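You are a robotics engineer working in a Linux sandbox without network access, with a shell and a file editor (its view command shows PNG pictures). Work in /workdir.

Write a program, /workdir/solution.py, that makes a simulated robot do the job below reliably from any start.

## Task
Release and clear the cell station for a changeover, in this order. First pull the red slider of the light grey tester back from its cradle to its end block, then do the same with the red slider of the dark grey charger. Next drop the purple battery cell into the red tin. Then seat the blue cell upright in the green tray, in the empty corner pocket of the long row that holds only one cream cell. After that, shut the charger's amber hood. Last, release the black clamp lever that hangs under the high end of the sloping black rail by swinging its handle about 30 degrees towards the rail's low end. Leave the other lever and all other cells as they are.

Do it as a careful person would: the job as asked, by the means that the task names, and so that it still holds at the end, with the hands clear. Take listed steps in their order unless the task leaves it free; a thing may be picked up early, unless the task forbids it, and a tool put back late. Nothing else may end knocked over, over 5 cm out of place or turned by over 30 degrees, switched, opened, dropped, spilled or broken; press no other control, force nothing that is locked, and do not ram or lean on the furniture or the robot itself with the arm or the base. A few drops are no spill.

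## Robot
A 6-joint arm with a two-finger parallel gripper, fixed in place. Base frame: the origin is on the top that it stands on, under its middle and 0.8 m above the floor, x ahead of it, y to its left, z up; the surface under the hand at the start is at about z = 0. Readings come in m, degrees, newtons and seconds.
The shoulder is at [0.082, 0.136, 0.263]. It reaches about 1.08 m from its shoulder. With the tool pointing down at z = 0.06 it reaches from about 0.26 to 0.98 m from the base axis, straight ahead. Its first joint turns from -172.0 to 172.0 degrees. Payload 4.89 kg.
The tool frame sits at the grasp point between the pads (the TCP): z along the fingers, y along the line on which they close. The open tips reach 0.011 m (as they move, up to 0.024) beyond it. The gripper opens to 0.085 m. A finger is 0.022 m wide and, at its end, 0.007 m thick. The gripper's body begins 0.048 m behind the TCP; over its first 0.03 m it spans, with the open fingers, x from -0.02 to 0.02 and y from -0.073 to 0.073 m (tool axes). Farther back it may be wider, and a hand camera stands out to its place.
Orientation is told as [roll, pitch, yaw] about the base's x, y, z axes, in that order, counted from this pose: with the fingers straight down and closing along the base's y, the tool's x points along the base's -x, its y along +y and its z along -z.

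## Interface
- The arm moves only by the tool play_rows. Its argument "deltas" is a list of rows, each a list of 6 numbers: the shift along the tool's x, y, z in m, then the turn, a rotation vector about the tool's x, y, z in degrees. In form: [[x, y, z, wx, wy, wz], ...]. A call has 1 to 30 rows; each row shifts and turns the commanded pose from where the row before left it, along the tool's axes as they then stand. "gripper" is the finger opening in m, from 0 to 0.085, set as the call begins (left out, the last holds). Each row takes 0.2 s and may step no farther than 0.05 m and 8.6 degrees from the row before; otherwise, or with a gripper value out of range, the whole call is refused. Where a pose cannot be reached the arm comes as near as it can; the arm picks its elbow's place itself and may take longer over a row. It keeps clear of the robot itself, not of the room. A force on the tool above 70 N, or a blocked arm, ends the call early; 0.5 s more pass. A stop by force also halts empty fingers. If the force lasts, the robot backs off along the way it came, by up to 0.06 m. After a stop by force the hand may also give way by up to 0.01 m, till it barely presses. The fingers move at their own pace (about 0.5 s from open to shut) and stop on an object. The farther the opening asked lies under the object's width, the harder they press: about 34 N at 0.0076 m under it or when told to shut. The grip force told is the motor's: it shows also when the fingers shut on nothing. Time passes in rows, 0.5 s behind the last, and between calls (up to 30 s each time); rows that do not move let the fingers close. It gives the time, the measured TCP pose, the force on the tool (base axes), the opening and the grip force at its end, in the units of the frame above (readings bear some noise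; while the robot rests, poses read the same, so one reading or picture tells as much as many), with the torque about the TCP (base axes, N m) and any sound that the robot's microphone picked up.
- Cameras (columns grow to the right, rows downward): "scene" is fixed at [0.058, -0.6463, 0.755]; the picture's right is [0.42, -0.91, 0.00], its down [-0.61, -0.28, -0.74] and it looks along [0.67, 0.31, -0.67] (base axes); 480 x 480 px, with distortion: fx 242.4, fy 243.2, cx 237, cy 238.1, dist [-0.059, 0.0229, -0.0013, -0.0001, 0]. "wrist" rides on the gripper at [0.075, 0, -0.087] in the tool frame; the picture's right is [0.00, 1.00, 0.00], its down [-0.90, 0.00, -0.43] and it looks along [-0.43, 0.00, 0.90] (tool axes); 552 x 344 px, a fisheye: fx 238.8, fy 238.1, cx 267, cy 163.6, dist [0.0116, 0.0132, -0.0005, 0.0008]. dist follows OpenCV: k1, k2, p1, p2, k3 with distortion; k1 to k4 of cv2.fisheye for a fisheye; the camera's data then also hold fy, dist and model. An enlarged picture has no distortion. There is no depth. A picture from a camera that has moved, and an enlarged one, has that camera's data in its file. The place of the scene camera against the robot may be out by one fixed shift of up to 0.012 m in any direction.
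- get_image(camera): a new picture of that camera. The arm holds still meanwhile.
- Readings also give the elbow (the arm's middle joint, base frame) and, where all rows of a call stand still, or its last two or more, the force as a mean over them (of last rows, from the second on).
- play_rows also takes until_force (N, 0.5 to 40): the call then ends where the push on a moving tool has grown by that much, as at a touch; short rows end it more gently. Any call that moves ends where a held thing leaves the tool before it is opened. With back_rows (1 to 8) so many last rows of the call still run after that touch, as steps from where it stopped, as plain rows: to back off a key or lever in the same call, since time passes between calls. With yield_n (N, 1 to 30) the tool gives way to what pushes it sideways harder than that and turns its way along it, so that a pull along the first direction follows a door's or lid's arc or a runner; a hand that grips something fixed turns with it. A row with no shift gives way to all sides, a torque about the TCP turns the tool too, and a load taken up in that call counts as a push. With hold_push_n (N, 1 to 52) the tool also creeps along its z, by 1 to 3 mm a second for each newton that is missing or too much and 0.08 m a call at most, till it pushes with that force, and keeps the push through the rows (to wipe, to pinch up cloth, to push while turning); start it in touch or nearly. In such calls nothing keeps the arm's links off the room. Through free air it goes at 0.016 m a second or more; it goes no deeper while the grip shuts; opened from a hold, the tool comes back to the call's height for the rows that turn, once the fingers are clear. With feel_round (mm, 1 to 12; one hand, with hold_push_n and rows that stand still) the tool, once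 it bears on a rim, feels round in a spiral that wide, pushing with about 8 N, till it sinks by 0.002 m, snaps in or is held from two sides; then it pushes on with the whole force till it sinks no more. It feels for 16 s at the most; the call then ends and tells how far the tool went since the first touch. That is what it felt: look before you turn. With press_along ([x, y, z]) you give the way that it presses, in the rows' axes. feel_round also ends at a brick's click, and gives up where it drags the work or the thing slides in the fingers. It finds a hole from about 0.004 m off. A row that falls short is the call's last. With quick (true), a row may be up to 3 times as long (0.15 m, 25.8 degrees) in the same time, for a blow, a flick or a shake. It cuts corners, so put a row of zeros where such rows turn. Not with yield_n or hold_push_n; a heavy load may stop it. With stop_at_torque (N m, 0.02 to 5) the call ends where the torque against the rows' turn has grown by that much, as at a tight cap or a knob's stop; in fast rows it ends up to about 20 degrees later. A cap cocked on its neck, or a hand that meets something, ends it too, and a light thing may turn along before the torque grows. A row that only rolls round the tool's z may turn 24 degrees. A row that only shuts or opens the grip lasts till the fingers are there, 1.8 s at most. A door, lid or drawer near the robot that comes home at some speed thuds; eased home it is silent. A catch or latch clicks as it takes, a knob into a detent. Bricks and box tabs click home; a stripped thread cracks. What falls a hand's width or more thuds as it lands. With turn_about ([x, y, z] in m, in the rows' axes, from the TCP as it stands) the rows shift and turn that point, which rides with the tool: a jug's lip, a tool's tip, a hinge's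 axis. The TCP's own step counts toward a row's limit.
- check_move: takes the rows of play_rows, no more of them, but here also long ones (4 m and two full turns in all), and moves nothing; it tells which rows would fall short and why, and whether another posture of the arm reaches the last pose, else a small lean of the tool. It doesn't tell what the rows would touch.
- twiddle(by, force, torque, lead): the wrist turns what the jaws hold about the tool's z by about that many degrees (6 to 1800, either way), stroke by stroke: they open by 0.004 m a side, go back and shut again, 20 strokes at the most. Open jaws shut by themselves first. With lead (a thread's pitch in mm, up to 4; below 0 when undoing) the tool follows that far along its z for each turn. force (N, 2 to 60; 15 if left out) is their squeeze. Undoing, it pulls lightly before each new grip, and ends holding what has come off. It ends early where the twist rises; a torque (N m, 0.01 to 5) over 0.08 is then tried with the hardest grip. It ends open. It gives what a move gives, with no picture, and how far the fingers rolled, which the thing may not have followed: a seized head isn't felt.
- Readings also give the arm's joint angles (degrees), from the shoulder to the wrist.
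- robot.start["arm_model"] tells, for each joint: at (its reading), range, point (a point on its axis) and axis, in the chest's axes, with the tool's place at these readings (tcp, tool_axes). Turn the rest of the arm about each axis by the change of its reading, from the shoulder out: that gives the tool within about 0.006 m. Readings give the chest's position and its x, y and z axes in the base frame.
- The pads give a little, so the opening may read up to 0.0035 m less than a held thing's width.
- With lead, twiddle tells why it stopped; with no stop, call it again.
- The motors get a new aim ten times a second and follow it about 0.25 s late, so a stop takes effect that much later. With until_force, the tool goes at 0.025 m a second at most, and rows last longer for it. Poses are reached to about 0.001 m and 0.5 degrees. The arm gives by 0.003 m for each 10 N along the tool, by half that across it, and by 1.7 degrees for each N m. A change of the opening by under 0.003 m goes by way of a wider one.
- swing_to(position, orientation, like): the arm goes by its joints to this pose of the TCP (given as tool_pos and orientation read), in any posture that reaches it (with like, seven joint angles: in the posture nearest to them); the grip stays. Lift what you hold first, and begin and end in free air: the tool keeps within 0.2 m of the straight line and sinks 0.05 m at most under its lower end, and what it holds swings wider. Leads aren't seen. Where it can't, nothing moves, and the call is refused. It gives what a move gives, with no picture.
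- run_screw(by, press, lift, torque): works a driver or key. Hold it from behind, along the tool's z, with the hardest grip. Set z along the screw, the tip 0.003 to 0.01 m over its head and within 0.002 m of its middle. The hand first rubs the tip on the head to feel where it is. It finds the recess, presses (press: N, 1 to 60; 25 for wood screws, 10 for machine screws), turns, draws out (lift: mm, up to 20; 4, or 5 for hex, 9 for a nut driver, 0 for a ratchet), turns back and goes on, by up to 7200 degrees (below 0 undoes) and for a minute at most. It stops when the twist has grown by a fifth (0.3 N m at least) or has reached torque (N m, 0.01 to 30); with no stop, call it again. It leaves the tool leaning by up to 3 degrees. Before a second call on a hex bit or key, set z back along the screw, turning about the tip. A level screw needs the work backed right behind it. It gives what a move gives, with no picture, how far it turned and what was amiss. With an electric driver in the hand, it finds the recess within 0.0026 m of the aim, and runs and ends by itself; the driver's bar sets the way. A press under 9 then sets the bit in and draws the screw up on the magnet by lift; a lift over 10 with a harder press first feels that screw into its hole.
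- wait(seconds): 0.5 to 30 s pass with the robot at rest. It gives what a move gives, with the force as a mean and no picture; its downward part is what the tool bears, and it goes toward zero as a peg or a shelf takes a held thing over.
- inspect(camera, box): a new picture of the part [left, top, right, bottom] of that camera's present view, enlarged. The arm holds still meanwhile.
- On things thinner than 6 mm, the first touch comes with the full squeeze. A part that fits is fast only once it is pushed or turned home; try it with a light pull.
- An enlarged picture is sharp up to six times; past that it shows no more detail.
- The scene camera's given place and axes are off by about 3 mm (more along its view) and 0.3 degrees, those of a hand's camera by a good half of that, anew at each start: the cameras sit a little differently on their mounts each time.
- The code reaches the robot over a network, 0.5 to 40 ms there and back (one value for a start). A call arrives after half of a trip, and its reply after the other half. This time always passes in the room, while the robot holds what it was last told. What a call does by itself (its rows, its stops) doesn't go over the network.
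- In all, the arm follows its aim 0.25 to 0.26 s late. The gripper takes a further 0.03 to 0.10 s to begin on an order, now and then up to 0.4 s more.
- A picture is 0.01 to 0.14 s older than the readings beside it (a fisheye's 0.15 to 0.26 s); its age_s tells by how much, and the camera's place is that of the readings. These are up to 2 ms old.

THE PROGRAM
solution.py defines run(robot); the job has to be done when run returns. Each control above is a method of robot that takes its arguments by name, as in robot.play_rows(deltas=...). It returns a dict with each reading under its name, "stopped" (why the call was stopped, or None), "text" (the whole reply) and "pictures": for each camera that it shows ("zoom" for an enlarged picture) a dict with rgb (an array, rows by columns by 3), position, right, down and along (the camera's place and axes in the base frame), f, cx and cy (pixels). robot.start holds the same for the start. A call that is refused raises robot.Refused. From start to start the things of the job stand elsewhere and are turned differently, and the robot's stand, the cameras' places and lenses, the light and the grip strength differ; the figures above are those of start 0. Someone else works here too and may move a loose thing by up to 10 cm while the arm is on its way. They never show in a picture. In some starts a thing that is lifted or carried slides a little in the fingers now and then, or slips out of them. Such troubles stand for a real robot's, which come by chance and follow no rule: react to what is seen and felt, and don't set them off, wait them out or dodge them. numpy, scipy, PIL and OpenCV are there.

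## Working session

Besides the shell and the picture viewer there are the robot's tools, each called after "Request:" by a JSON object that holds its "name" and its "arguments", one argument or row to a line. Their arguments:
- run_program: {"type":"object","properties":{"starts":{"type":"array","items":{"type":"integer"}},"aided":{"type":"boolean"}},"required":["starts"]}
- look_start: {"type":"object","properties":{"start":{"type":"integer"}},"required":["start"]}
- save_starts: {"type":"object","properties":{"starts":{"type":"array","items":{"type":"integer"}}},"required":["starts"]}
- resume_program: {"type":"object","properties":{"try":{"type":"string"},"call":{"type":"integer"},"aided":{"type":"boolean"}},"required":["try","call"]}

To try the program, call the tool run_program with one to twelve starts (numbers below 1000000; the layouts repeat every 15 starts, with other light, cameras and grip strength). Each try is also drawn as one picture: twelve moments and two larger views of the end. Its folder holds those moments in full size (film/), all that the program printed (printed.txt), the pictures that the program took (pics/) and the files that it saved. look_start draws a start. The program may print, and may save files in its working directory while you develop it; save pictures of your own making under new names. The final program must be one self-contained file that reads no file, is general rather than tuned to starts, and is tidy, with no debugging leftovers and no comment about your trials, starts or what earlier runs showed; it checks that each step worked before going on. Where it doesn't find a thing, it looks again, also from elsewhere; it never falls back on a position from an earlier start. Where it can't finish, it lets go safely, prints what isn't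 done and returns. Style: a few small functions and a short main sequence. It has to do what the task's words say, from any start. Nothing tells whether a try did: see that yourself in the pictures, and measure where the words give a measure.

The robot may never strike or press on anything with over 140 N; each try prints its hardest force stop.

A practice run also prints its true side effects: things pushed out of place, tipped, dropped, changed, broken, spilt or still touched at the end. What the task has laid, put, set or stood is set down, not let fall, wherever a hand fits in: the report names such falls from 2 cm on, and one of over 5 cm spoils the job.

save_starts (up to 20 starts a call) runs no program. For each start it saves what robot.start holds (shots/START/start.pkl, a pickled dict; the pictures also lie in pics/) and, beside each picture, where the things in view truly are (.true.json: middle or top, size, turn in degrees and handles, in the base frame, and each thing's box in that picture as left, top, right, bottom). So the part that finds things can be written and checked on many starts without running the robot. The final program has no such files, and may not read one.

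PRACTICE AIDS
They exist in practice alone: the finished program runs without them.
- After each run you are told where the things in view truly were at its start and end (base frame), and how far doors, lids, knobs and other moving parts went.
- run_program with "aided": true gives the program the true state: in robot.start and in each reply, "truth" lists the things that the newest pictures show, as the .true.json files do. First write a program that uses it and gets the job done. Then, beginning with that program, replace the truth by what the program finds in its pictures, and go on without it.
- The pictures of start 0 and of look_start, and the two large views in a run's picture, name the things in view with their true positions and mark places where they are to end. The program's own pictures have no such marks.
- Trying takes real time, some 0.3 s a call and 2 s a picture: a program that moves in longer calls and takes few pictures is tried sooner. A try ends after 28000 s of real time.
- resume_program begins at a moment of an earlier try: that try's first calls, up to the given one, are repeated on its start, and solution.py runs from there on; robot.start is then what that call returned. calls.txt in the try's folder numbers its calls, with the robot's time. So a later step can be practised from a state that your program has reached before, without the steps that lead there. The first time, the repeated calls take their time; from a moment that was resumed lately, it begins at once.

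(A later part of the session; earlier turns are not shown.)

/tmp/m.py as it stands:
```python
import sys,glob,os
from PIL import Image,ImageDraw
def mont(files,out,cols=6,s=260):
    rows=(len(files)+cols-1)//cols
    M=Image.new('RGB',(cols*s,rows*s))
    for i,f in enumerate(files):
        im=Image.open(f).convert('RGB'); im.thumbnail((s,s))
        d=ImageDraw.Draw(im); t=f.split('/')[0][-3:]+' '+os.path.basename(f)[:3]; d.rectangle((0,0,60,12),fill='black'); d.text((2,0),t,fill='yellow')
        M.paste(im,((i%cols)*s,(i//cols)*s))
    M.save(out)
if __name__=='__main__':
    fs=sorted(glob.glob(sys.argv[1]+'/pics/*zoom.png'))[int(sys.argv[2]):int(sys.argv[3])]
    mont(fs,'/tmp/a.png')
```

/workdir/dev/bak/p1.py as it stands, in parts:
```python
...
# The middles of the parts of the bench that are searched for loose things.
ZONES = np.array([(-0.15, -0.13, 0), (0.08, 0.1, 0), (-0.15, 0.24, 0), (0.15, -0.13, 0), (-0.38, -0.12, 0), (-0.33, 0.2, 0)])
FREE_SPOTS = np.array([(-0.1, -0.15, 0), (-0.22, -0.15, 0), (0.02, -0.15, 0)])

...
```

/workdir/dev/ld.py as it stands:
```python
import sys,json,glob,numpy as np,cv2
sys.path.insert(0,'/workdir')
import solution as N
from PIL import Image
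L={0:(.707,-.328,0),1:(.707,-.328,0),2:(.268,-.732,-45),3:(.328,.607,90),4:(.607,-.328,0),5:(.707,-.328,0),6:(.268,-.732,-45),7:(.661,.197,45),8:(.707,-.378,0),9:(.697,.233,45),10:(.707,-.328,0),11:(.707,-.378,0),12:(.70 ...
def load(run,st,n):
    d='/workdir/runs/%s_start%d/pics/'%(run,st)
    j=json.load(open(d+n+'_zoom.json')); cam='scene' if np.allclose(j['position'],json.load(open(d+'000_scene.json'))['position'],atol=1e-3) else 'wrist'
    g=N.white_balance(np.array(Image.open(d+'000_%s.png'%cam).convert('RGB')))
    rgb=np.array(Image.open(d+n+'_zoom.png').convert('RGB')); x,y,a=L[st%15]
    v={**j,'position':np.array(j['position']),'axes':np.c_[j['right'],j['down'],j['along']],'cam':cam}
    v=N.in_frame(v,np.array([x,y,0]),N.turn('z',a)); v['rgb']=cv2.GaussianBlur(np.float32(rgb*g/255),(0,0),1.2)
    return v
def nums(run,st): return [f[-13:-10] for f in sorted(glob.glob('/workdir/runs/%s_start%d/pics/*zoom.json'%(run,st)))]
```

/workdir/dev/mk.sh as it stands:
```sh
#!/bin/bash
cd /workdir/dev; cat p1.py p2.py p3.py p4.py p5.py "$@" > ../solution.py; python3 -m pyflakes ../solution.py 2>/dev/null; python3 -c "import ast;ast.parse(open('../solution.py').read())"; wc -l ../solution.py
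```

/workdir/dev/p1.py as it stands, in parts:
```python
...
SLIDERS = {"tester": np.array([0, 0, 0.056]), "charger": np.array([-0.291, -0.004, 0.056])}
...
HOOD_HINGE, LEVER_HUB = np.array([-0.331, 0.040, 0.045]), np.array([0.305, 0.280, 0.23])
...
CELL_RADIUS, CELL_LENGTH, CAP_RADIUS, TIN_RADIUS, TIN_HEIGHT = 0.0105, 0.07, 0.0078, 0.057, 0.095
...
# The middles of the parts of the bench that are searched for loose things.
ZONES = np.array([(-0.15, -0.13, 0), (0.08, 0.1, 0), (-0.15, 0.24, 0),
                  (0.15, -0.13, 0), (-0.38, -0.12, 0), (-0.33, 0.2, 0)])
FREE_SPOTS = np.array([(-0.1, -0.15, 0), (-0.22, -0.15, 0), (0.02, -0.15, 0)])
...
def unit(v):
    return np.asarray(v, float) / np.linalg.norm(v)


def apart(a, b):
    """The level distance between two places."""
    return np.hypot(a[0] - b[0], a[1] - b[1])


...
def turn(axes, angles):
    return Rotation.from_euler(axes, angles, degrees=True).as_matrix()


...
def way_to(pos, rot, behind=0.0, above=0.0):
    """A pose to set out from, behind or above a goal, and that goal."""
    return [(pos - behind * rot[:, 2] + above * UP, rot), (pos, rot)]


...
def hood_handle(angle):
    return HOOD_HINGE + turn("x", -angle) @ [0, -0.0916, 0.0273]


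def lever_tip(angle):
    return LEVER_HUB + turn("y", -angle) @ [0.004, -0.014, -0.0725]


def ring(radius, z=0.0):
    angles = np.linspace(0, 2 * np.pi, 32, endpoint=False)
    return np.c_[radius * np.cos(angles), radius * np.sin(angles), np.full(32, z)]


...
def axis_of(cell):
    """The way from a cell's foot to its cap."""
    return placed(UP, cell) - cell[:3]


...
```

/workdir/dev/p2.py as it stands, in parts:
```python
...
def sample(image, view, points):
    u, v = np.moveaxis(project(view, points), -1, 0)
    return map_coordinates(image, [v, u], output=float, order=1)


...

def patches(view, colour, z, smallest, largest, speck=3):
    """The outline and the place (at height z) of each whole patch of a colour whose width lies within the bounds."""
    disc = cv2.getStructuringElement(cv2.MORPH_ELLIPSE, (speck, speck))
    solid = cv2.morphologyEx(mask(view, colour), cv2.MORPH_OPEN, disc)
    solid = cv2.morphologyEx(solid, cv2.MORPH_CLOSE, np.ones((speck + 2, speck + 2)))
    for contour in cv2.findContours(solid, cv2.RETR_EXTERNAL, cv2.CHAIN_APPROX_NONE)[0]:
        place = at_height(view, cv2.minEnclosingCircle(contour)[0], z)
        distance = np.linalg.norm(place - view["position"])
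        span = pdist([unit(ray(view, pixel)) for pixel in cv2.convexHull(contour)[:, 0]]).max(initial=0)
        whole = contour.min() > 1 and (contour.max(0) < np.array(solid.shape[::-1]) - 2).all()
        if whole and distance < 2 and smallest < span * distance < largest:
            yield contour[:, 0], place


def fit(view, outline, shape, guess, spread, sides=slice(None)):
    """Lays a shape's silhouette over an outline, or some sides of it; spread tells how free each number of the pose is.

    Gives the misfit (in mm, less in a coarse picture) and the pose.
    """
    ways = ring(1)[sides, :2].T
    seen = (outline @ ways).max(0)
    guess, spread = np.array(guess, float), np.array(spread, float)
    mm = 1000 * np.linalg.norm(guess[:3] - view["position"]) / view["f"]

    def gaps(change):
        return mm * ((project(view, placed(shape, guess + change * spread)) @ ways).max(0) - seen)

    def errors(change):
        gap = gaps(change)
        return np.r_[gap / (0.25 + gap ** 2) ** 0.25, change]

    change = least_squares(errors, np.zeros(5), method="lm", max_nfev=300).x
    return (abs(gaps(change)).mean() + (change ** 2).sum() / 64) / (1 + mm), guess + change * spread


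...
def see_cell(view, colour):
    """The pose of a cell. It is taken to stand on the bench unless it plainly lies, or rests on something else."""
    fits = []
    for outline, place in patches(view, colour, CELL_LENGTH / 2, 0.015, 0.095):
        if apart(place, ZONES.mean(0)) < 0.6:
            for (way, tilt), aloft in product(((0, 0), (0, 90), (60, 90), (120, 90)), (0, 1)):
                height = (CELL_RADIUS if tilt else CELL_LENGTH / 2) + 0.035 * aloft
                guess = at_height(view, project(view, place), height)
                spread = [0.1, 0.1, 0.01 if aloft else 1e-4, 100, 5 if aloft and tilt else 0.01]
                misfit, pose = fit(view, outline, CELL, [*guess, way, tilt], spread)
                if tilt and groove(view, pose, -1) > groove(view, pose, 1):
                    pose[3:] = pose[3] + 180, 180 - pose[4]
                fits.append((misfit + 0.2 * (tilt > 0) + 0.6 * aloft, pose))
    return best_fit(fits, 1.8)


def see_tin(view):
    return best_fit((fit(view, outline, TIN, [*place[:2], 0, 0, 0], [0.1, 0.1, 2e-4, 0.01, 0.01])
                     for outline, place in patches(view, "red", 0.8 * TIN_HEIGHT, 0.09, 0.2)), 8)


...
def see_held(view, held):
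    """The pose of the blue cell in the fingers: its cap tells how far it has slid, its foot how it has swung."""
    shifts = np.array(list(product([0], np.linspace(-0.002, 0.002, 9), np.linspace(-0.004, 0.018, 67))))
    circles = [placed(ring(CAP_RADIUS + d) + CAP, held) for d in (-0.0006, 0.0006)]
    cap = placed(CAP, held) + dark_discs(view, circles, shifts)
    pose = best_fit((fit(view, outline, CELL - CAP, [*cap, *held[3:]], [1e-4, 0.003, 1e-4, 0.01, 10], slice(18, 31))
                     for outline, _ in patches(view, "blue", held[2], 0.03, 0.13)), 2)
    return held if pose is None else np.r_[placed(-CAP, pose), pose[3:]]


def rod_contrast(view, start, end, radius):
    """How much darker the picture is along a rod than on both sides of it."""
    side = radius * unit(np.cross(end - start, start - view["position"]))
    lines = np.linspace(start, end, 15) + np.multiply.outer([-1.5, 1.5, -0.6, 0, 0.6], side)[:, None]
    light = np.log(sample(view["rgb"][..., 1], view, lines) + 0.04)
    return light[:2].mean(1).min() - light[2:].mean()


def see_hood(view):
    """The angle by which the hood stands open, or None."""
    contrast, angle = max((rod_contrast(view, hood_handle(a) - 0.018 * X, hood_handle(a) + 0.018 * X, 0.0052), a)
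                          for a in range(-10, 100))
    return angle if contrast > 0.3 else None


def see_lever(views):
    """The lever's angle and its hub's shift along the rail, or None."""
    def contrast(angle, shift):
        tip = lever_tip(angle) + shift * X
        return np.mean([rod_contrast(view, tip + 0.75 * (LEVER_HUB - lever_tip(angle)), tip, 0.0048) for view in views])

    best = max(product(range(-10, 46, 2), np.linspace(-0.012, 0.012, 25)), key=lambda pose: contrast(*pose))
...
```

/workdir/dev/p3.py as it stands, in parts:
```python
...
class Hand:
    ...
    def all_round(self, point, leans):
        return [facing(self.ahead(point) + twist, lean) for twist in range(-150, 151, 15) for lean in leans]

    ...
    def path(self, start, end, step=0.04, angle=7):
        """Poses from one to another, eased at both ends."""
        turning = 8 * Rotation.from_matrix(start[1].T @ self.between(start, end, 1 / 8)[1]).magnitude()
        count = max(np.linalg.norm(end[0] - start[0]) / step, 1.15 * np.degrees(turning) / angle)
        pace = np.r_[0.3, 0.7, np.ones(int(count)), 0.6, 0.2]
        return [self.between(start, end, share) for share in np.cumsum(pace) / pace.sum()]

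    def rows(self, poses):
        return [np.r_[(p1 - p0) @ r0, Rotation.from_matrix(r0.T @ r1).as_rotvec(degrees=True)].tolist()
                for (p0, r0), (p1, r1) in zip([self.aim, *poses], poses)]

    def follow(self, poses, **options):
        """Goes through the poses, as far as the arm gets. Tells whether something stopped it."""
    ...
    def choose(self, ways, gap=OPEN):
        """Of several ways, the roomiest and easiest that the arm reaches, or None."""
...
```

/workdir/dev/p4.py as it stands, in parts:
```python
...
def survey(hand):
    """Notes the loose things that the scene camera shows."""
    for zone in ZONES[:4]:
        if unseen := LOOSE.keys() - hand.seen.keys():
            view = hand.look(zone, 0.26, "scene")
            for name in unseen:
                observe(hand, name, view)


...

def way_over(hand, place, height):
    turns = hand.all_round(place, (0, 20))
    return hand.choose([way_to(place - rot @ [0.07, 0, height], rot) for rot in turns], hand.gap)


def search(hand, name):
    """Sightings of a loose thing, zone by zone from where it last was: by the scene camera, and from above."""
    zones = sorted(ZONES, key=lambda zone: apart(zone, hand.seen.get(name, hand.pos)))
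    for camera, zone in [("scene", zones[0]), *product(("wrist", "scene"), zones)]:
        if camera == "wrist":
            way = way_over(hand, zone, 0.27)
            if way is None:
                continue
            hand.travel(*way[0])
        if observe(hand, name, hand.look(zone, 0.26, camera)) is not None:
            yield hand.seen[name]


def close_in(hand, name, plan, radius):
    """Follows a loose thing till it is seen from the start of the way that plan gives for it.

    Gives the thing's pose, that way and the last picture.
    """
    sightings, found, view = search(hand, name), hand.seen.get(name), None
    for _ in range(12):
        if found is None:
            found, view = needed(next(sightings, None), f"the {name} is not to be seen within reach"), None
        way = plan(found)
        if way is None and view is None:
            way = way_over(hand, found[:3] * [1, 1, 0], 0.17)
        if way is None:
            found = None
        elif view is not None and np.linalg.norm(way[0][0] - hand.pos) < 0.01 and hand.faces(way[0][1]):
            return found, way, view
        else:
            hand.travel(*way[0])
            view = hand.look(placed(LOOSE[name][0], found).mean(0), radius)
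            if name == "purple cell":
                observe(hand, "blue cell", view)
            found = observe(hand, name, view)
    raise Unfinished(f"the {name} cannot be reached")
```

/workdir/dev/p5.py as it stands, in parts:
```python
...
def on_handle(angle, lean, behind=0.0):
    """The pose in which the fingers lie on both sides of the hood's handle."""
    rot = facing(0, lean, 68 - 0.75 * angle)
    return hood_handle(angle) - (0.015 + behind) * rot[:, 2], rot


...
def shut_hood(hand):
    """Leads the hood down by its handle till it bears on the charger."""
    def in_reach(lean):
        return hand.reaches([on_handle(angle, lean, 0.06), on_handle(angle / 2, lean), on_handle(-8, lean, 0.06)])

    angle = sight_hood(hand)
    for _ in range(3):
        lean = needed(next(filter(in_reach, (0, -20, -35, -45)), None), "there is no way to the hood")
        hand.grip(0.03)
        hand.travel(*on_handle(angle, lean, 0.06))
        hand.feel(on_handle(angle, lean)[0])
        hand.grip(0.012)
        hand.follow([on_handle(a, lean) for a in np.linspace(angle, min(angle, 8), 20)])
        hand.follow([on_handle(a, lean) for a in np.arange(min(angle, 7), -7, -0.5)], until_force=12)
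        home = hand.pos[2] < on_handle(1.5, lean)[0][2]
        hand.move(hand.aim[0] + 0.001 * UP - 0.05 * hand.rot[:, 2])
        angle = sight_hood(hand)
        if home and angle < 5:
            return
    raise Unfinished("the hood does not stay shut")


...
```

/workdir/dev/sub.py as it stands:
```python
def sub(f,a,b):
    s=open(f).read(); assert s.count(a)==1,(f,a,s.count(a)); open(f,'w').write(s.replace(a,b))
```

Request:
{"name": "resume_program", "arguments": {
  "try": "030_start117",
  "call": 123,
  "aided": true
}}

```text
start 117: the program ran to its end; ended at 167 s after 1 calls; force stops 0; side effects: none; picture: runs/032_start117/film.png
truly, at the start (base frame, m): red tester probe middle [0.707, -0.328, 0.056], slid to 0.013 (shut 0.0, open 0.013); red charger probe middle [0.416, -0.332, 0.056], slid to 0.013 (shut 0.0, open 0.013); purple returned cell middle [0.588, -0.427, 0.035], turned 14.0 degrees; red reject tin middle [0.535, 0.043, 0.048], turned -26.0 degrees; blue returned cell middle [0.55, -0.423, 0.035], turned 0.0 degrees; green finished tray pocket one top [0.821, -0.305, 0.003], turned 0.0 degrees; amber charger hood middle [0.377, -0.268, 0.093], turned to 80.0 degrees (shut 0.0, open 80.0); left black clamp lever middle [1.014, -0.05, 0.209], turned to -0.0 degrees (shut 0.0, open 32.0); orange charge button middle [0.498, -0.33, 0.045], slid to -0.0 (shut 0.0, open 0.003); black charge dial middle [0.478, -0.253, 0.049], turned to 0.0 degrees (shut 0.0, open 90.0)
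truly, at the end (base frame, m): red tester probe middle [0.72, -0.328, 0.056], slid to 0.0002 (shut 0.0, open 0.013); red charger probe middle [0.429, -0.332, 0.056], slid to 0.0 (shut 0.0, open 0.013); purple returned cell middle [0.533, 0.042, 0.039], turned 8.0 degrees; red reject tin middle [0.535, 0.043, 0.048], turned -25.0 degrees; blue returned cell middle [0.821, -0.305, 0.038], turned -24.0 degrees; green finished tray pocket one top [0.821, -0.305, 0.003], turned 0.0 degrees; amber charger hood middle [0.377, -0.268, 0.093], turned to 80.0 degrees (shut 0.0, open 80.0); left black clamp lever middle [1.014, -0.05, 0.209], turned to -0.0 degrees (shut 0.0, open 32.0); charger contact pin middle [0.321, -0.332, 0.054], slid to -0.0 (shut 0.0, open 0.004); orange charge button middle [0.498, -0.33, 0.045], slid to -0.0 (shut 0.0, open 0.003); black charge dial middle [0.478, -0.253, 0.049], turned to 0.0 degrees (shut 0.0, open 90.0); top left drawer middle [0.173, -0.449, -0.153], slid to 0.0 (shut 0.0, open 0.38)
truly, parts that move: red tester probe slides from 0 (shut) to 13 (open) mm: 13 at the start, 0.2 to 13 on the way, 0.2 at the end; red charger probe slides from 0 (shut) to 13 (open) mm: 13 at the start, 0 to 13 on the way, 0 at the end; amber charger hood turns from 0 (shut) to 80 (open) degrees: 80 at the start, 80 to 80 on the way, 80 at the end; left black clamp lever turns from 0 (shut) to 32 (open) degrees: -0 at the start, -0 to -0 on the way, -0 at the end; orange charge button slides from 0 (shut) to 3 (open) mm: -0 at the start, -0 to -0 on the way, -0 at the end; black charge dial turns from 0 (shut) to 90 (open) degrees: 0 at the start, 0 to 0 on the way, 0 at the end; top left drawer slides from 0 (shut) to 380 (open) mm: 0 at the start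, 0 to 0 on the way, 0 at the end; charger contact pin slides from 0 (shut) to 4 (open) mm: -0 at the start, -0 to -0 on the way, -0 at the end
clock: 166.7
tool_pos: [0.3768, -0.3882, 0.0925]
orientation: [62.1, 0.1, -0.1]
wrist_force: [0.4, -0.3, 0.4]
torque: [0.03, -0.02, 0.03]
finger_gap: 0.012
finger_force: 0.0
joint angles: [-73.6, 48.4, 0.0, 81.5, 68.9, 75.5, -82.0]
elbow: [0.1565, -0.3036, 0.5462]
joints allow a turn about the tool's z of: [250.0, -90.0]
chest position: [0.0, -0.0001, 0.2629]
chest axes: [[1.0, 0.0, 0.0], [0.0, 1.0, 0.0], [0.0, 0.0, 1.0]]
```

```bash
cd /workdir; cat > solution.py <<'E'
def run(robot):
    print(robot.start["stopped"], robot.start["text"][:420])
    robot.inspect(camera="wrist", box=[140, 80, 400, 340])
    robot.inspect(camera="scene", box=[130, 240, 270, 380])
E
```

```text
(no output)
```

Request:
{"name": "resume_program", "arguments": {
  "try": "030_start117",
  "call": 122
}}

```text
start 117: the program ran to its end; ended at 162 s after 2 calls; force stops 0; side effects: none; picture: runs/033_start117/film.png
truly, at the start (base frame, m): red tester probe middle [0.707, -0.328, 0.056], slid to 0.013 (shut 0.0, open 0.013); red charger probe middle [0.416, -0.332, 0.056], slid to 0.013 (shut 0.0, open 0.013); purple returned cell middle [0.588, -0.427, 0.035], turned 14.0 degrees; red reject tin middle [0.535, 0.043, 0.048], turned -26.0 degrees; blue returned cell middle [0.55, -0.423, 0.035], turned 0.0 degrees; green finished tray pocket one top [0.821, -0.305, 0.003], turned 0.0 degrees; amber charger hood middle [0.377, -0.268, 0.093], turned to 80.0 degrees (shut 0.0, open 80.0); left black clamp lever middle [1.014, -0.05, 0.209], turned to -0.0 degrees (shut 0.0, open 32.0); orange charge button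 middle [0.498, -0.33, 0.045], slid to -0.0 (shut 0.0, open 0.003); black charge dial middle [0.478, -0.253, 0.049], turned to 0.0 degrees (shut 0.0, open 90.0)
truly, at the end (base frame, m): red tester probe middle [0.72, -0.328, 0.056], slid to 0.0002 (shut 0.0, open 0.013); red charger probe middle [0.429, -0.332, 0.056], slid to 0.0 (shut 0.0, open 0.013); purple returned cell middle [0.533, 0.042, 0.039], turned 8.0 degrees; red reject tin middle [0.535, 0.043, 0.048], turned -25.0 degrees; blue returned cell middle [0.821, -0.305, 0.038], turned -24.0 degrees; green finished tray pocket one top [0.821, -0.305, 0.003], turned 0.0 degrees; amber charger hood middle [0.377, -0.268, 0.093], turned to 80.0 degrees (shut 0.0, open 80.0); left black clamp lever middle [1.014, -0.05, 0.209], turned to -0.0 degrees (shut 0.0, open 32.0); charger contact pin middle [0.321, -0.332, 0.054], slid to -0.0 (shut 0.0, open 0.004); top left drawer middle [0.173, -0.449, -0.153], slid to 0.0 (shut 0.0, open 0.38); green test button middle [0.728, -0.247, 0.045], slid to -0.0 (shut 0.0, open 0.003)
truly, parts that move: red tester probe slides from 0 (shut) to 13 (open) mm: 13 at the start, 0.2 to 13 on the way, 0.2 at the end; red charger probe slides from 0 (shut) to 13 (open) mm: 13 at the start, 0 to 13 on the way, 0 at the end; amber charger hood turns from 0 (shut) to 80 (open) degrees: 80 at the start, 80 to 80 on the way, 80 at the end; left black clamp lever turns from 0 (shut) to 32 (open) degrees: -0 at the start, -0 to -0 on the way, -0 at the end; orange charge button slides from 0 (shut) to 3 (open) mm: -0 at the start, -0 to -0 on the way, -0 at the end; black charge dial turns from 0 (shut) to 90 (open) degrees: 0 at the start, 0 to 0 on the way, 0 at the end; top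 left drawer slides from 0 (shut) to 380 (open) mm: 0 at the start, 0 to 0 on the way, 0 at the end; charger contact pin slides from 0 (shut) to 4 (open) mm: -0 at the start, -0 to -0 on the way, -0 at the end
None clock: 162.2
tool_pos: [0.3771, -0.3578, 0.1318]
orientation: [41.7, 0.0, 0.2]
wrist_force: [0.4, -0.3, 0.4]
mean force: [0.25, -0.15, 0.25]
torque: [0.0, 0.01, 0.01]
finger_gap: 0.0119
finger_force: 0.1
joint angles: [-71.2, 30.7, 0.0, 99.3, 89.7, 77.8, -75.9]
elbow: [0.1383, -0.2028, 0.6278]
joints allow a turn about the tool's z of: [250.0, -100.0]
chest position: [0.0, -0.0001, 0.2629]
chest axes: [[1.0, 0.0, 0.0
```

```bash
cd /workdir/dev; ./mk.sh; cat > hd.py <<'E'
from ld import *
import pickle
D=[]
for d in sorted(glob.glob('/workdir/runs/0[123][0-9]_start*')):
    run=d.split('/')[-1][:3]; st=int(d.split('start')[-1])
    if run not in ('017','024','029','030','031'): continue
    x,y,a=L[st%15]; got=[]
    for n in nums(run,st):
        j=json.load(open(d+'/pics/'+n+'_zoom.json'))
        p=(np.array(j['position'])-[x,y,0])@N.turn('z',a)
        if np.linalg.norm(p-[-0.366,-0.031,0.309])<0.075 and int(n)>120: got.append(n)
    for i,n in enumerate(got):
        v=load(run,st,n); v['rgb']=np.float16(v['rgb']); D.append((run,st,n,0 if i==len(got)-1 else 80,v))
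pickle.dump(D,open('/tmp/hood.pkl','wb')); print(len(D))
E
python3 hd.py; cat > /tmp/h2.py <<'E'
import sys; sys.path.insert(0,'/workdir/dev')
from ld import *
import pickle
D=pickle.load(open('/tmp/hood.pkl','rb')); rng=np.random.default_rng(0)
bad=0;tot=0;rows=[]
for run,st,n,t,v in D:
    v={**v,'rgb':np.float32(v['rgb'])}
    for k in range(4):
        w={**v,'position':v['position']+rng.uniform(-1,1,3)*[.0025,.0025,.0015]}
        c=np.array([N.rod_contrast(w,N.hood_handle(a)-0.018*N.X,N.hood_handle(a)+0.018*N.X,0.0052) for a in range(-10,100)]); A=np.arange(-10,100)
        ok=abs(A-t)<6; rows.append((t,c[ok].max(),c[~ok].max(),A[~ok][c[~ok].argmax()]))
R=np.array(rows)
for t in (80,0):
    r=R[R[:,0]==t]; print(t,len(r),'true',np.percentile(r[:,1],[0,5,50]).round(2),'false',np.percentile(r[:,2],[50,95,100]).round(2),'wrong',(r[:,2]>r[:,1]).sum(),np.unique(r[:,3],return_counts=True))
E
python3 /tmp/h2.py
```

```text
891 ../solution.py
93
80 192 true [0.46 0.52 0.63] false [0.53 0.55 0.57] wrong 8 (array([32., 33., 34., 35., 36., 37., 38.]), array([ 6, 15, 36, 64, 42, 28,  1]))
0 180 true [-0.03  0.41  0.76] false [0.65 0.83 0.87] wrong 78 (array([-10.,  -9.,  -8.,  -7.,  -6.,   6.,   7.,   9.,  42.,  72.,  73.,
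        74.,  75.,  76.]), array([32,  7,  6,  8, 51, 49,  6,  1,  1,  4,  3,  3,  4,  5]))
```

```bash
cd /workdir/dev; cat > /tmp/h3.py <<'E'
import sys; sys.path.insert(0,'/workdir/dev')
from ld import *
from solution import *
import pickle,time
from multiprocessing import Pool
D=pickle.load(open('/tmp/hood.pkl','rb'))
def score(view,light,middle,half,end):
    side=0.0052*unit(np.cross(X,middle-view['position']))
    along=np.linspace(-0.016,0.016,11)[:,None]*X
    inside=sample(light,view,middle+along+np.array([-0.6,0,0.6])[:,None,None]*side)
    sides=sample(light,view,middle+along+np.array([-1.5,1.5])[:,None,None]*side).mean(1)
    ends=sample(light,view,middle+np.array([-end,end])[:,None,None]*X+np.linspace(-.6,.6,3)[:,None]*side).mean(1)
    return sides.min()-inside.mean(), ends.min()-inside.mean(), sides.mean()-inside.mean(), inside.mean()
def one(i):
    run,st,n,t,v=D[i]; rng=np.random.default_rng(i); out=[]
    rgb=np.float32(v['rgb'])
    for k in range(3):
        w={**v,'position':v['position']+rng.uniform(-1,1,3)*[.0025,.0025,.0015]}
        A=np.arange(-4,90,0.5); res=[]
        for light in (np.log(rgb[...,1]+.04),np.log(rgb[...,0]+.04)):
            res.append([[score(w,light,hood_handle(a)+o*np.array([0,1,0]),0,0.025) for o in (-.002,0,.002)] for a in A])
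        out.append((t,np.array(res)))
    return out
if __name__=='__main__':
    with Pool(4) as P: R=sum(P.map(one,range(len(D))),[])
    pickle.dump(R,open('/tmp/hs.pkl','wb'))
E
time python3 /tmp/h3.py; cat > /tmp/h4.py <<'E'
import pickle,numpy as np
R=pickle.load(open('/tmp/hs.pkl','rb')); A=np.arange(-4,90,0.5)
F={'sides':lambda s:s[...,0],'min':lambda s:np.minimum(s[...,0],s[...,1]),'sum':lambda s:(s[...,0]+s[...,1])/2}
for ch in (0,1):
  for off in (slice(1,2),slice(0,3)):
    for name,f in F.items():
        line=f'ch{ch} off{off.start} {name:5s}'
        for t in (80,0):
            c=np.array([f(r[ch])[:,off].max(1) for tt,r in R if tt==t]); ok=abs(A-t)<12
            a,b=c[:,ok].max(1),c[:,~ok].max(1); est=A[c.argmax(1)]
            line+=f' | {t}: true {a.min():.2f} false {b.max():.2f} margin {(a-b).min():.2f} est {est.min()}..{est.max()}'
        print(line)
E
python3 /tmp/h4.py
```

```text
ch0 off1 sides | 80: true 0.54 false 0.55 margin 0.04 est 76.5..84.0 | 0: true 0.01 false 0.58 margin -0.45 est -4.0..73.5
ch0 off1 min   | 80: true 0.08 false 0.04 margin 0.06 est 76.0..84.0 | 0: true 0.01 false 0.51 margin -0.04 est -4.0..17.0
ch0 off1 sum   | 80: true 0.27 false 0.20 margin 0.13 est 76.5..84.0 | 0: true 0.39 false 0.66 margin 0.10 est -4.0..8.5
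ch0 off0 sides | 80: true 0.56 false 0.56 margin 0.06 est 75.5..85.5 | 0: true 0.51 false 0.76 margin 0.03 est -4.0..9.5
ch0 off0 min   | 80: true 0.08 false 0.04 margin 0.06 est 76.0..85.5 | 0: true 0.47 false 0.76 margin 0.04 est -4.0..9.5
ch0 off0 sum   | 80: true 0.27 false 0.21 margin 0.12 est 74.0..85.5 | 0: true 0.63 false 0.98 margin 0.03 est -4.0..9.5
ch1 off1 sides | 80: true 0.66 false 0.50 margin 0.21 est 76.5..84.0 | 0: true 0.03 false 0.44 margin -0.27 est -4.0..77.0
ch1 off1 min   | 80: true 0.02 false 0.05 margin -0.01 est 54.5..84.0 | 0: true 0.03 false 0.44 margin -0.03 est -4.0..16.5
ch1 off1 sum   | 80: true 0.31 false 0.16 margin 0.17 est 76.5..84.0 | 0: true 0.37 false 0.64 margin 0.19 est -4.0..8.5
ch1 off0 sides | 80: true 0.66 false 0.50 margin 0.21 est 75.5..85.5 | 0: true 0.49 false 0.74 margin 0.04 est -4.0..9.5
ch1 off0 min   | 80: true 0.02 false 0.05 margin -0.01 est 54.5..85.5 | 0: true 0.46 false 0.74 margin 0.04 est -4.0..9.5
ch1 off0 sum   | 80: true 0.31 false 0.17 margin 0.16 est 75.5..85.5 | 0: true 0.60 false 0.95 margin 0.02 est -4.0..9.5
real	2m51.236s
user	5m33.777s
sys	0m0.791s
```

```bash
cd /workdir/runs; for f in 017_*/log.txt 024_*/log.txt 031_*/log.txt; do echo -n "$(grep '^hood' $f | cut -d' ' -f2 | tr '\n' ' ')[$(grep "until_force': 12" $f | sed 's/.*e \[/e[/; s/F.*j//' | sed 's/stopped in//; s/  */ /g' | cut -c1-60)]; "; done; echo; cat > /tmp/h5.py <<'E'
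import pickle,numpy as np
R=pickle.load(open('/tmp/hs.pkl','rb')); A=np.arange(-4,90,0.5)
for w in (0.5,0.33,0.25):
  for t in (80,0):
    c=np.array([((1-w)*r[1][:,1,0]+w*r[1][:,1,1]) for tt,r in R if tt==t]); ok=abs(A-t)<(8 if t else 20)
    a,b=c[:,ok].max(1),c[:,~ok].max(1); est=A[c.argmax(1)]
    print(w,t,'true',np.percentile(a,[0,5,50]).round(2),'false',np.percentile(b,[50,100]).round(2),'margin',(a-b).min().round(2),np.percentile(est,[0,5,50,95,100]))
E
python3 /tmp/h5.py
```

```text
79 -4 []; 79 -10 []; 80 -4 []; 79 -5 []; 79 0 []; 79 -2 []; 80 4 []; 80 -3 []; 79 -3 []; 79 -4 [e[-0.3 2.5 11.6] -74 -84 row 21: touch]; 80 -2 [e[-0.4 3. 11.2] -74 -84 row 22: touch]; 80 -4 [e[-1. -0.3 11.4] -112 -82 row 23: touch heard: thud]; 80 -2 [e[-0.4 2.8 11.2] 14 -85 row 21: touch heard: thud]; 79 -1 [e[-0. 4. 11.5] -83 -88 row 21: touch heard: thud]; 80 -3 [e[-0.3 3.3 11.2] -74 -84 row 21: touch]; 80 -10 [e[-0.4 -0.8 10.9] -112 -82 row 24: touch heard: thud]; 79 -8 [e[ 0.7 1.7 11.9] -35 -86 row 19: touch]; 80 -1 [e[-0.2 3.4 11.6] -75 -85 row 20: touch]; 79 -3 [e[ 0.6 3.5 11.5] -31 -85 row 21: touch heard: thud]; 79 -5 [e[-0.4 3.7 11.5] -74 -84 row 21: touch]; 79 -2 [e[ 0.4 3.8 11. ] -75 -85 row 22: touch]; 
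0.5 80 true [0.31 0.57 0.75] false [0.13 0.16] margin 0.17 [76.5 78.5 80.  82.  84. ]
0.5 0 true [0.37 0.56 0.96] false [0.1  0.43] margin 0.19 [-4.   -4.   -0.5   5.15  8.5 ]
0.33 80 true [0.43 0.61 0.76] false [0.23 0.26] margin 0.2 [76.5 78.  80.  82.  84. ]
0.33 0 true [0.23 0.51 0.89] false [0.17 0.38] margin 0.1 [-4.   -4.   -0.5   5.15  8.5 ]
0.25 80 true [0.49 0.63 0.77] false [0.29 0.32] margin 0.21 [76.5 78.  80.  82.  84. ]
0.25 0 true [0.18 0.5  0.86] false [0.21 0.36] margin 0.01 [-4.   -4.   -0.5   5.15  8.5 ]
```

```bash
cd /workdir/dev; cat > /tmp/t.py <<'E'
import sys; sys.path.insert(0,'/workdir/dev'); sys.path.insert(0,'/tmp')
from ld import *
from m import mont
import os
bf=N.best_fit; M=[0]
def b(fits,limit):
    fits=list(fits); M[0]=[round(float(m),1) for m,_ in fits]; return bf(fits,limit)
N.best_fit=b
fs=[]
for n in nums('030',127):
    if int(n)>124: break
    v=load('030',127,n); r=N.see_tin(v)
    big=[np.round(p[:2],2).tolist() for _,p in N.patches(v,'red',0.076,0.06,0.4)]
    print(n,v['cam'],None if r is None else r[:2].round(3),M[0],big); 
    if int(n)<12 or int(n)>22 and (v['cam']=='scene' or int(n)>75): fs.append('030_start127/pics/%s_zoom.png'%n)
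os.chdir('/workdir/runs'); mont(fs,'/tmp/a.png',7,220)
E
python3 /tmp/t.py
```

```text
001 scene None [] []
002 scene None [] []
003 scene None [] []
004 scene None [10.6] [[-0.29, 0.31]]
005 scene None [] []
012 wrist None [] []
018 wrist None [] []
024 wrist None [] []
025 scene None [] []
026 scene None [] []
027 scene None [10.5] [[-0.29, 0.31]]
028 scene None [] []
035 wrist None [] []
047 wrist None [] []
055 wrist None [] []
067 wrist None [] []
074 wrist None [] []
082 scene None [] []
087 wrist None [] []
090 wrist None [] []
094 wrist None [] []
097 wrist None [] []
101 wrist None [] []
104 wrist None [] []
105 scene None [] []
106 scene None [] []
107 scene None [] []
108 scene None [] []
109 scene None [10.4] [[-0.29, 0.31]]
110 scene [-0.255  0.379] [10.1, 1.8] [[-0.3, 0.31], [-0.26, 0.38]]
123 wrist [-0.255  0.36 ] [1.0] [[-0.25, 0.36]]
```

View /tmp/a.png

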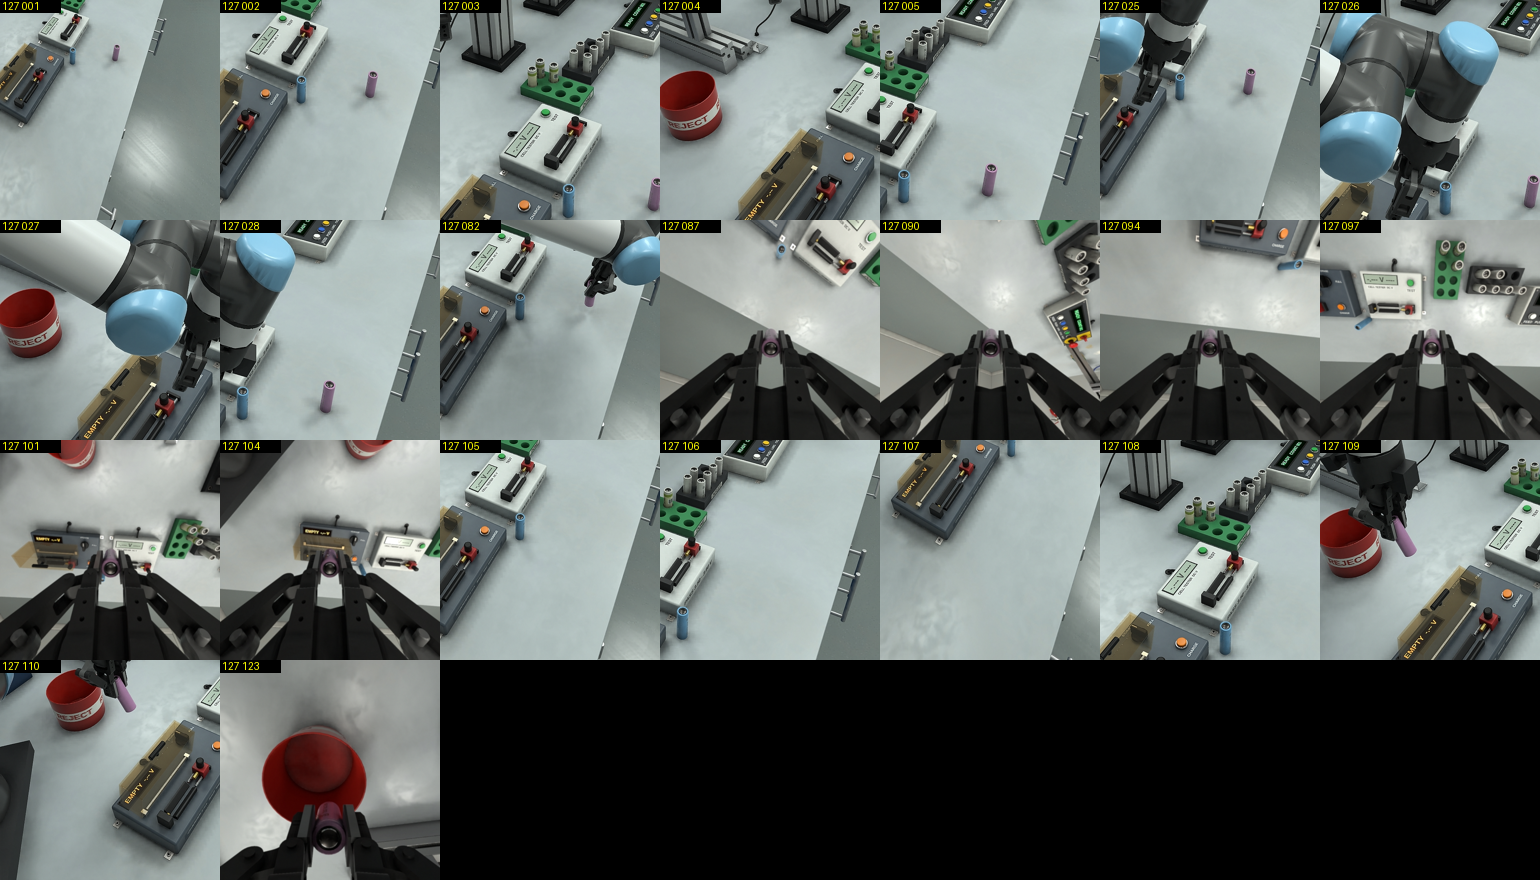

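```bash
cd /workdir/dev; python3 - <<'E'
from sub import sub
# zones
sub('p1.py','''ZONES = np.array([(-0.15, -0.13, 0), (0.08, 0.1, 0), (-0.15, 0.24, 0),
                  (0.15, -0.13, 0), (-0.38, -0.12, 0), (-0.33, 0.2, 0)])''',
'''ZONES = np.array([(-0.15, -0.13, 0), (0.08, 0.1, 0), (-0.15, 0.24, 0), (0.15, -0.13, 0),
                  (-0.2, 0.38, 0), (-0.38, -0.12, 0), (-0.33, 0.2, 0)])''')
sub('p2.py','if apart(place, ZONES.mean(0)) < 0.6:','if apart(place, SLIDERS["charger"] / 2) < 0.6:')
sub('p4.py','for zone in ZONES[:4]:','for zone in ZONES:')
sub('p4.py','''def way_over(hand, place, height):
    turns = hand.all_round(place, (0, 20))
    return hand.choose([way_to(place - rot @ [0.07, 0, height], rot) for rot in turns], hand.gap)
''','''def way_over(hand, place, offset):
    """A way to a viewpoint from which a place lies at that offset, in the tool's axes."""
    return hand.choose([way_to(place - rot @ offset, rot) for rot in hand.all_round(place, (0, 20))], hand.gap)
''')
sub('p4.py','way = way_over(hand, zone, 0.27)','way = way_over(hand, zone, [0.02, 0, 0.27])')
sub('p4.py','way = way_over(hand, found[:3] * [1, 1, 0], 0.17)','way = way_over(hand, found[:3] * [1, 1, 0], [0.07, 0, 0.17])')
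# cut outlines
sub('p2.py','''def patches(view, colour, z, smallest, largest, speck=3):
    """The outline and the place (at height z) of each whole patch of a colour whose width lies within the bounds."""
''','''def off_edge(view, pixels):
    return ((pixels > 1) & (pixels < np.array(view["rgb"].shape[1::-1]) - 2)).all(-1)


def patches(view, colour, z, smallest, largest, speck=3, whole=True):
    """The outline and the place (at height z) of each patch of a colour whose width lies within the bounds."""
''')
sub('p2.py','''        whole = contour.min() > 1 and (contour.max(0) < np.array(solid.shape[::-1]) - 2).all()
        if whole and distance < 2 and smallest < span * distance < largest:
''','''        if distance < 2 and smallest < span * distance < largest and (off_edge(view, contour).all() or not whole):
''')
sub('p2.py','''    ways = ring(1)[sides, :2].T
    seen = (outline @ ways).max(0)
    guess, spread = np.array(guess, float), np.array(spread, float)
''','''    ways = ring(1)[sides, :2].T
    ways = ways[:, off_edge(view, outline[(outline @ ways).argmax(0)])]
    if ways.shape[1] < 10:
        return np.inf, None
    seen = (outline @ ways).max(0)
    guess, spread = np.array(guess, float), np.array(spread, float)
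''')
sub('p2.py','patches(view, "red", 0.8 * TIN_HEIGHT, 0.09, 0.2)), 8)','patches(view, "red", 0.8 * TIN_HEIGHT, 0.09, 0.2, whole=False)), 8)')
# held cell
sub('p2.py','''    shifts = np.array(list(product([0], np.linspace(-0.002, 0.002, 9), np.linspace(-0.004, 0.018, 67))))
''','''    shifts = np.array([[0, aside, 0] - down * axis_of(held)
                       for aside, down in product(np.linspace(-0.002, 0.002, 9), np.linspace(-0.004, 0.018, 67))])
''')
# hood
sub('p2.py','''def rod_contrast(view, start, end, radius):
    """How much darker the picture is along a rod than on both sides of it."""
    side = radius * unit(np.cross(end - start, start - view["position"]))
    lines = np.linspace(start, end, 15) + np.multiply.outer([-1.5, 1.5, -0.6, 0, 0.6], side)[:, None]
    light = np.log(sample(view["rgb"][..., 1], view, lines) + 0.04)
    return light[:2].mean(1).min() - light[2:].mean()
''','''def rod_contrast(view, start, end, radius, channel):
    """How much darker a picture's channel is along a rod than on both sides of it, and than beyond both ends."""
    side = radius * unit(np.cross(end - start, start - view["position"]))
    line = start + np.outer([-0.28, 1.28, *np.linspace(0, 1, 15)], end - start)
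    lines = line + np.multiply.outer([-1.5, 1.5, -0.6, 0, 0.6], side)[:, None]
    light = np.log(sample(view["rgb"][..., channel], view, lines) + 0.04)
    return np.array([light[:2, 2:].mean(1).min(), light[2:, :2].mean(0).min()]) - light[2:, 2:].mean()
''')
sub('p2.py','''    """The angle by which the hood stands open, or None."""
    contrast, angle = max((rod_contrast(view, hood_handle(a) - 0.018 * X, hood_handle(a) + 0.018 * X, 0.0052), a)
                          for a in range(-10, 100))
    return angle if contrast > 0.3 else None
''','''    """The angle by which the hood stands open, or None. Its handle stands out best in red light."""
    def contrast(angle):
        return rod_contrast(view, hood_handle(angle) - 0.016 * X, hood_handle(angle) + 0.016 * X, 0.0052, 0).mean()

    best = max(np.arange(-4, 90, 0.5), key=contrast)
    return best if contrast(best) > 0.25 else None
''')
sub('p2.py','''        return np.mean([rod_contrast(view, tip + 0.75 * (LEVER_HUB - lever_tip(angle)), tip, 0.0048) for view in views])
''','''        neck = tip + 0.75 * (LEVER_HUB - lever_tip(angle))
        return np.mean([rod_contrast(view, neck, tip, 0.0048, 1)[0] for view in views])
''')
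sub('p5.py','''        hand.follow([on_handle(a, lean) for a in np.arange(min(angle, 7), -7, -0.5)], until_force=12)
''','''        bears = hand.follow([on_handle(a, lean) for a in np.arange(min(angle, 7), -7, -0.5)], until_force=12)
''')
sub('p5.py','if home and angle < 5:','if home and angle < (12 if bears else 5):')
E
./mk.sh; awk 'length > 120' ../solution.py
cat > /tmp/h6.py <<'E'
import sys; sys.path.insert(0,'/workdir/dev'); sys.path.insert(0,'/tmp')
from ld import *
import pickle, old_solution as O
from multiprocessing import Pool
D=pickle.load(open('/tmp/hood.pkl','rb'))
def one(i):
    run,st,n,t,v=D[i]; rng=np.random.default_rng(i+1000); v={**v,'rgb':np.float32(v['rgb'])}
    return [(t,N.see_hood({**v,'position':v['position']+rng.uniform(-1,1,3)*[.0025,.0025,.0015]})) for k in range(4)]
TIN={0:(.054,.283),1:(-.173,.355),2:(-.062,.242),3:(-.082,.243),4:(-.246,.217),5:(-.223,.247),6:(-.173,.289),7:(-.253,.362),8:(-.149,.227),9:(-.172,.32),10:(-.149,.2),11:(-.164,.195),12:(-.172,.371),13:(-.021,.216),14:(-.191,.408)}
def tin(a):
    run,st=a; out=[]; ns=nums(run,st)
    for n in ns:
        v=load(run,st,n); p,q=O.see_tin(v),N.see_tin(v)
        e=lambda p: None if p is None else round(1000*N.apart(p,TIN[st%15]))
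        if e(p)!=e(q) or (e(q) or 0)>25: out.append(f'{st}/{n}{v["cam"][0]}:{e(p)}>{e(q)}')
    vs=[load(run,st,n) for n in ns[-4:]]
    return ' '.join(out)+f'  lever {O.see_lever(vs[:2])[0]},{O.see_lever(vs[2:])[0]} > {N.see_lever(vs[:2])[0]},{N.see_lever(vs[2:])[0]}'
if __name__=='__main__':
    with Pool(4) as P:
        R=sum(P.map(one,range(len(D))),[])
        for t in (80,0):
            a=[x for tt,x in R if tt==t]; b=[x for x in a if x is not None]; print(t,len(a),len(b),np.percentile(b,[0,5,50,95,100]))
        print('\n'.join(P.map(tin,[('030',s) for s in range(117,129)]+[('029',s) for s in (106,114,115,116)])))
E
time python3 /tmp/h6.py
```

```text
902 ../solution.py
80 192 192 [77.  78.  80.  82.  83.5]
0 180 180 [-4.  -4.  -0.5  6.   8.5]
117/001s:41>41  lever 6,36 > 6,36
118/119w:None>9  lever 0,36 > 0,36
  lever 6,34 > 6,34
120/002s:None>62  lever 2,34 > 2,34
121/001s:26>26  lever 2,32 > 2,32
  lever 0,36 > 0,36
  lever 0,34 > 0,34
  lever 4,34 > 4,34
125/001s:26>26  lever 6,34 > 6,34
  lever 2,34 > 2,34
127/004s:None>17 127/027s:None>17 127/101w:None>5 127/109s:None>17  lever 2,34 > 2,34
128/003s:None>15  lever 6,34 > 6,34
106/001s:None>44 106/086w:None>4 106/090w:None>2  lever 2,32 > 2,32
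114/004s:34>34 114/007s:32>32  lever 2,36 > 2,36
115/001s:26>26 115/002s:None>34 115/003s:None>32 115/004s:27>27  lever 0,34 > 0,34
116/003s:None>18  lever 0,32 > 0,32
real	1m55.001s
user	3m35.357s
sys	0m2.615s
```

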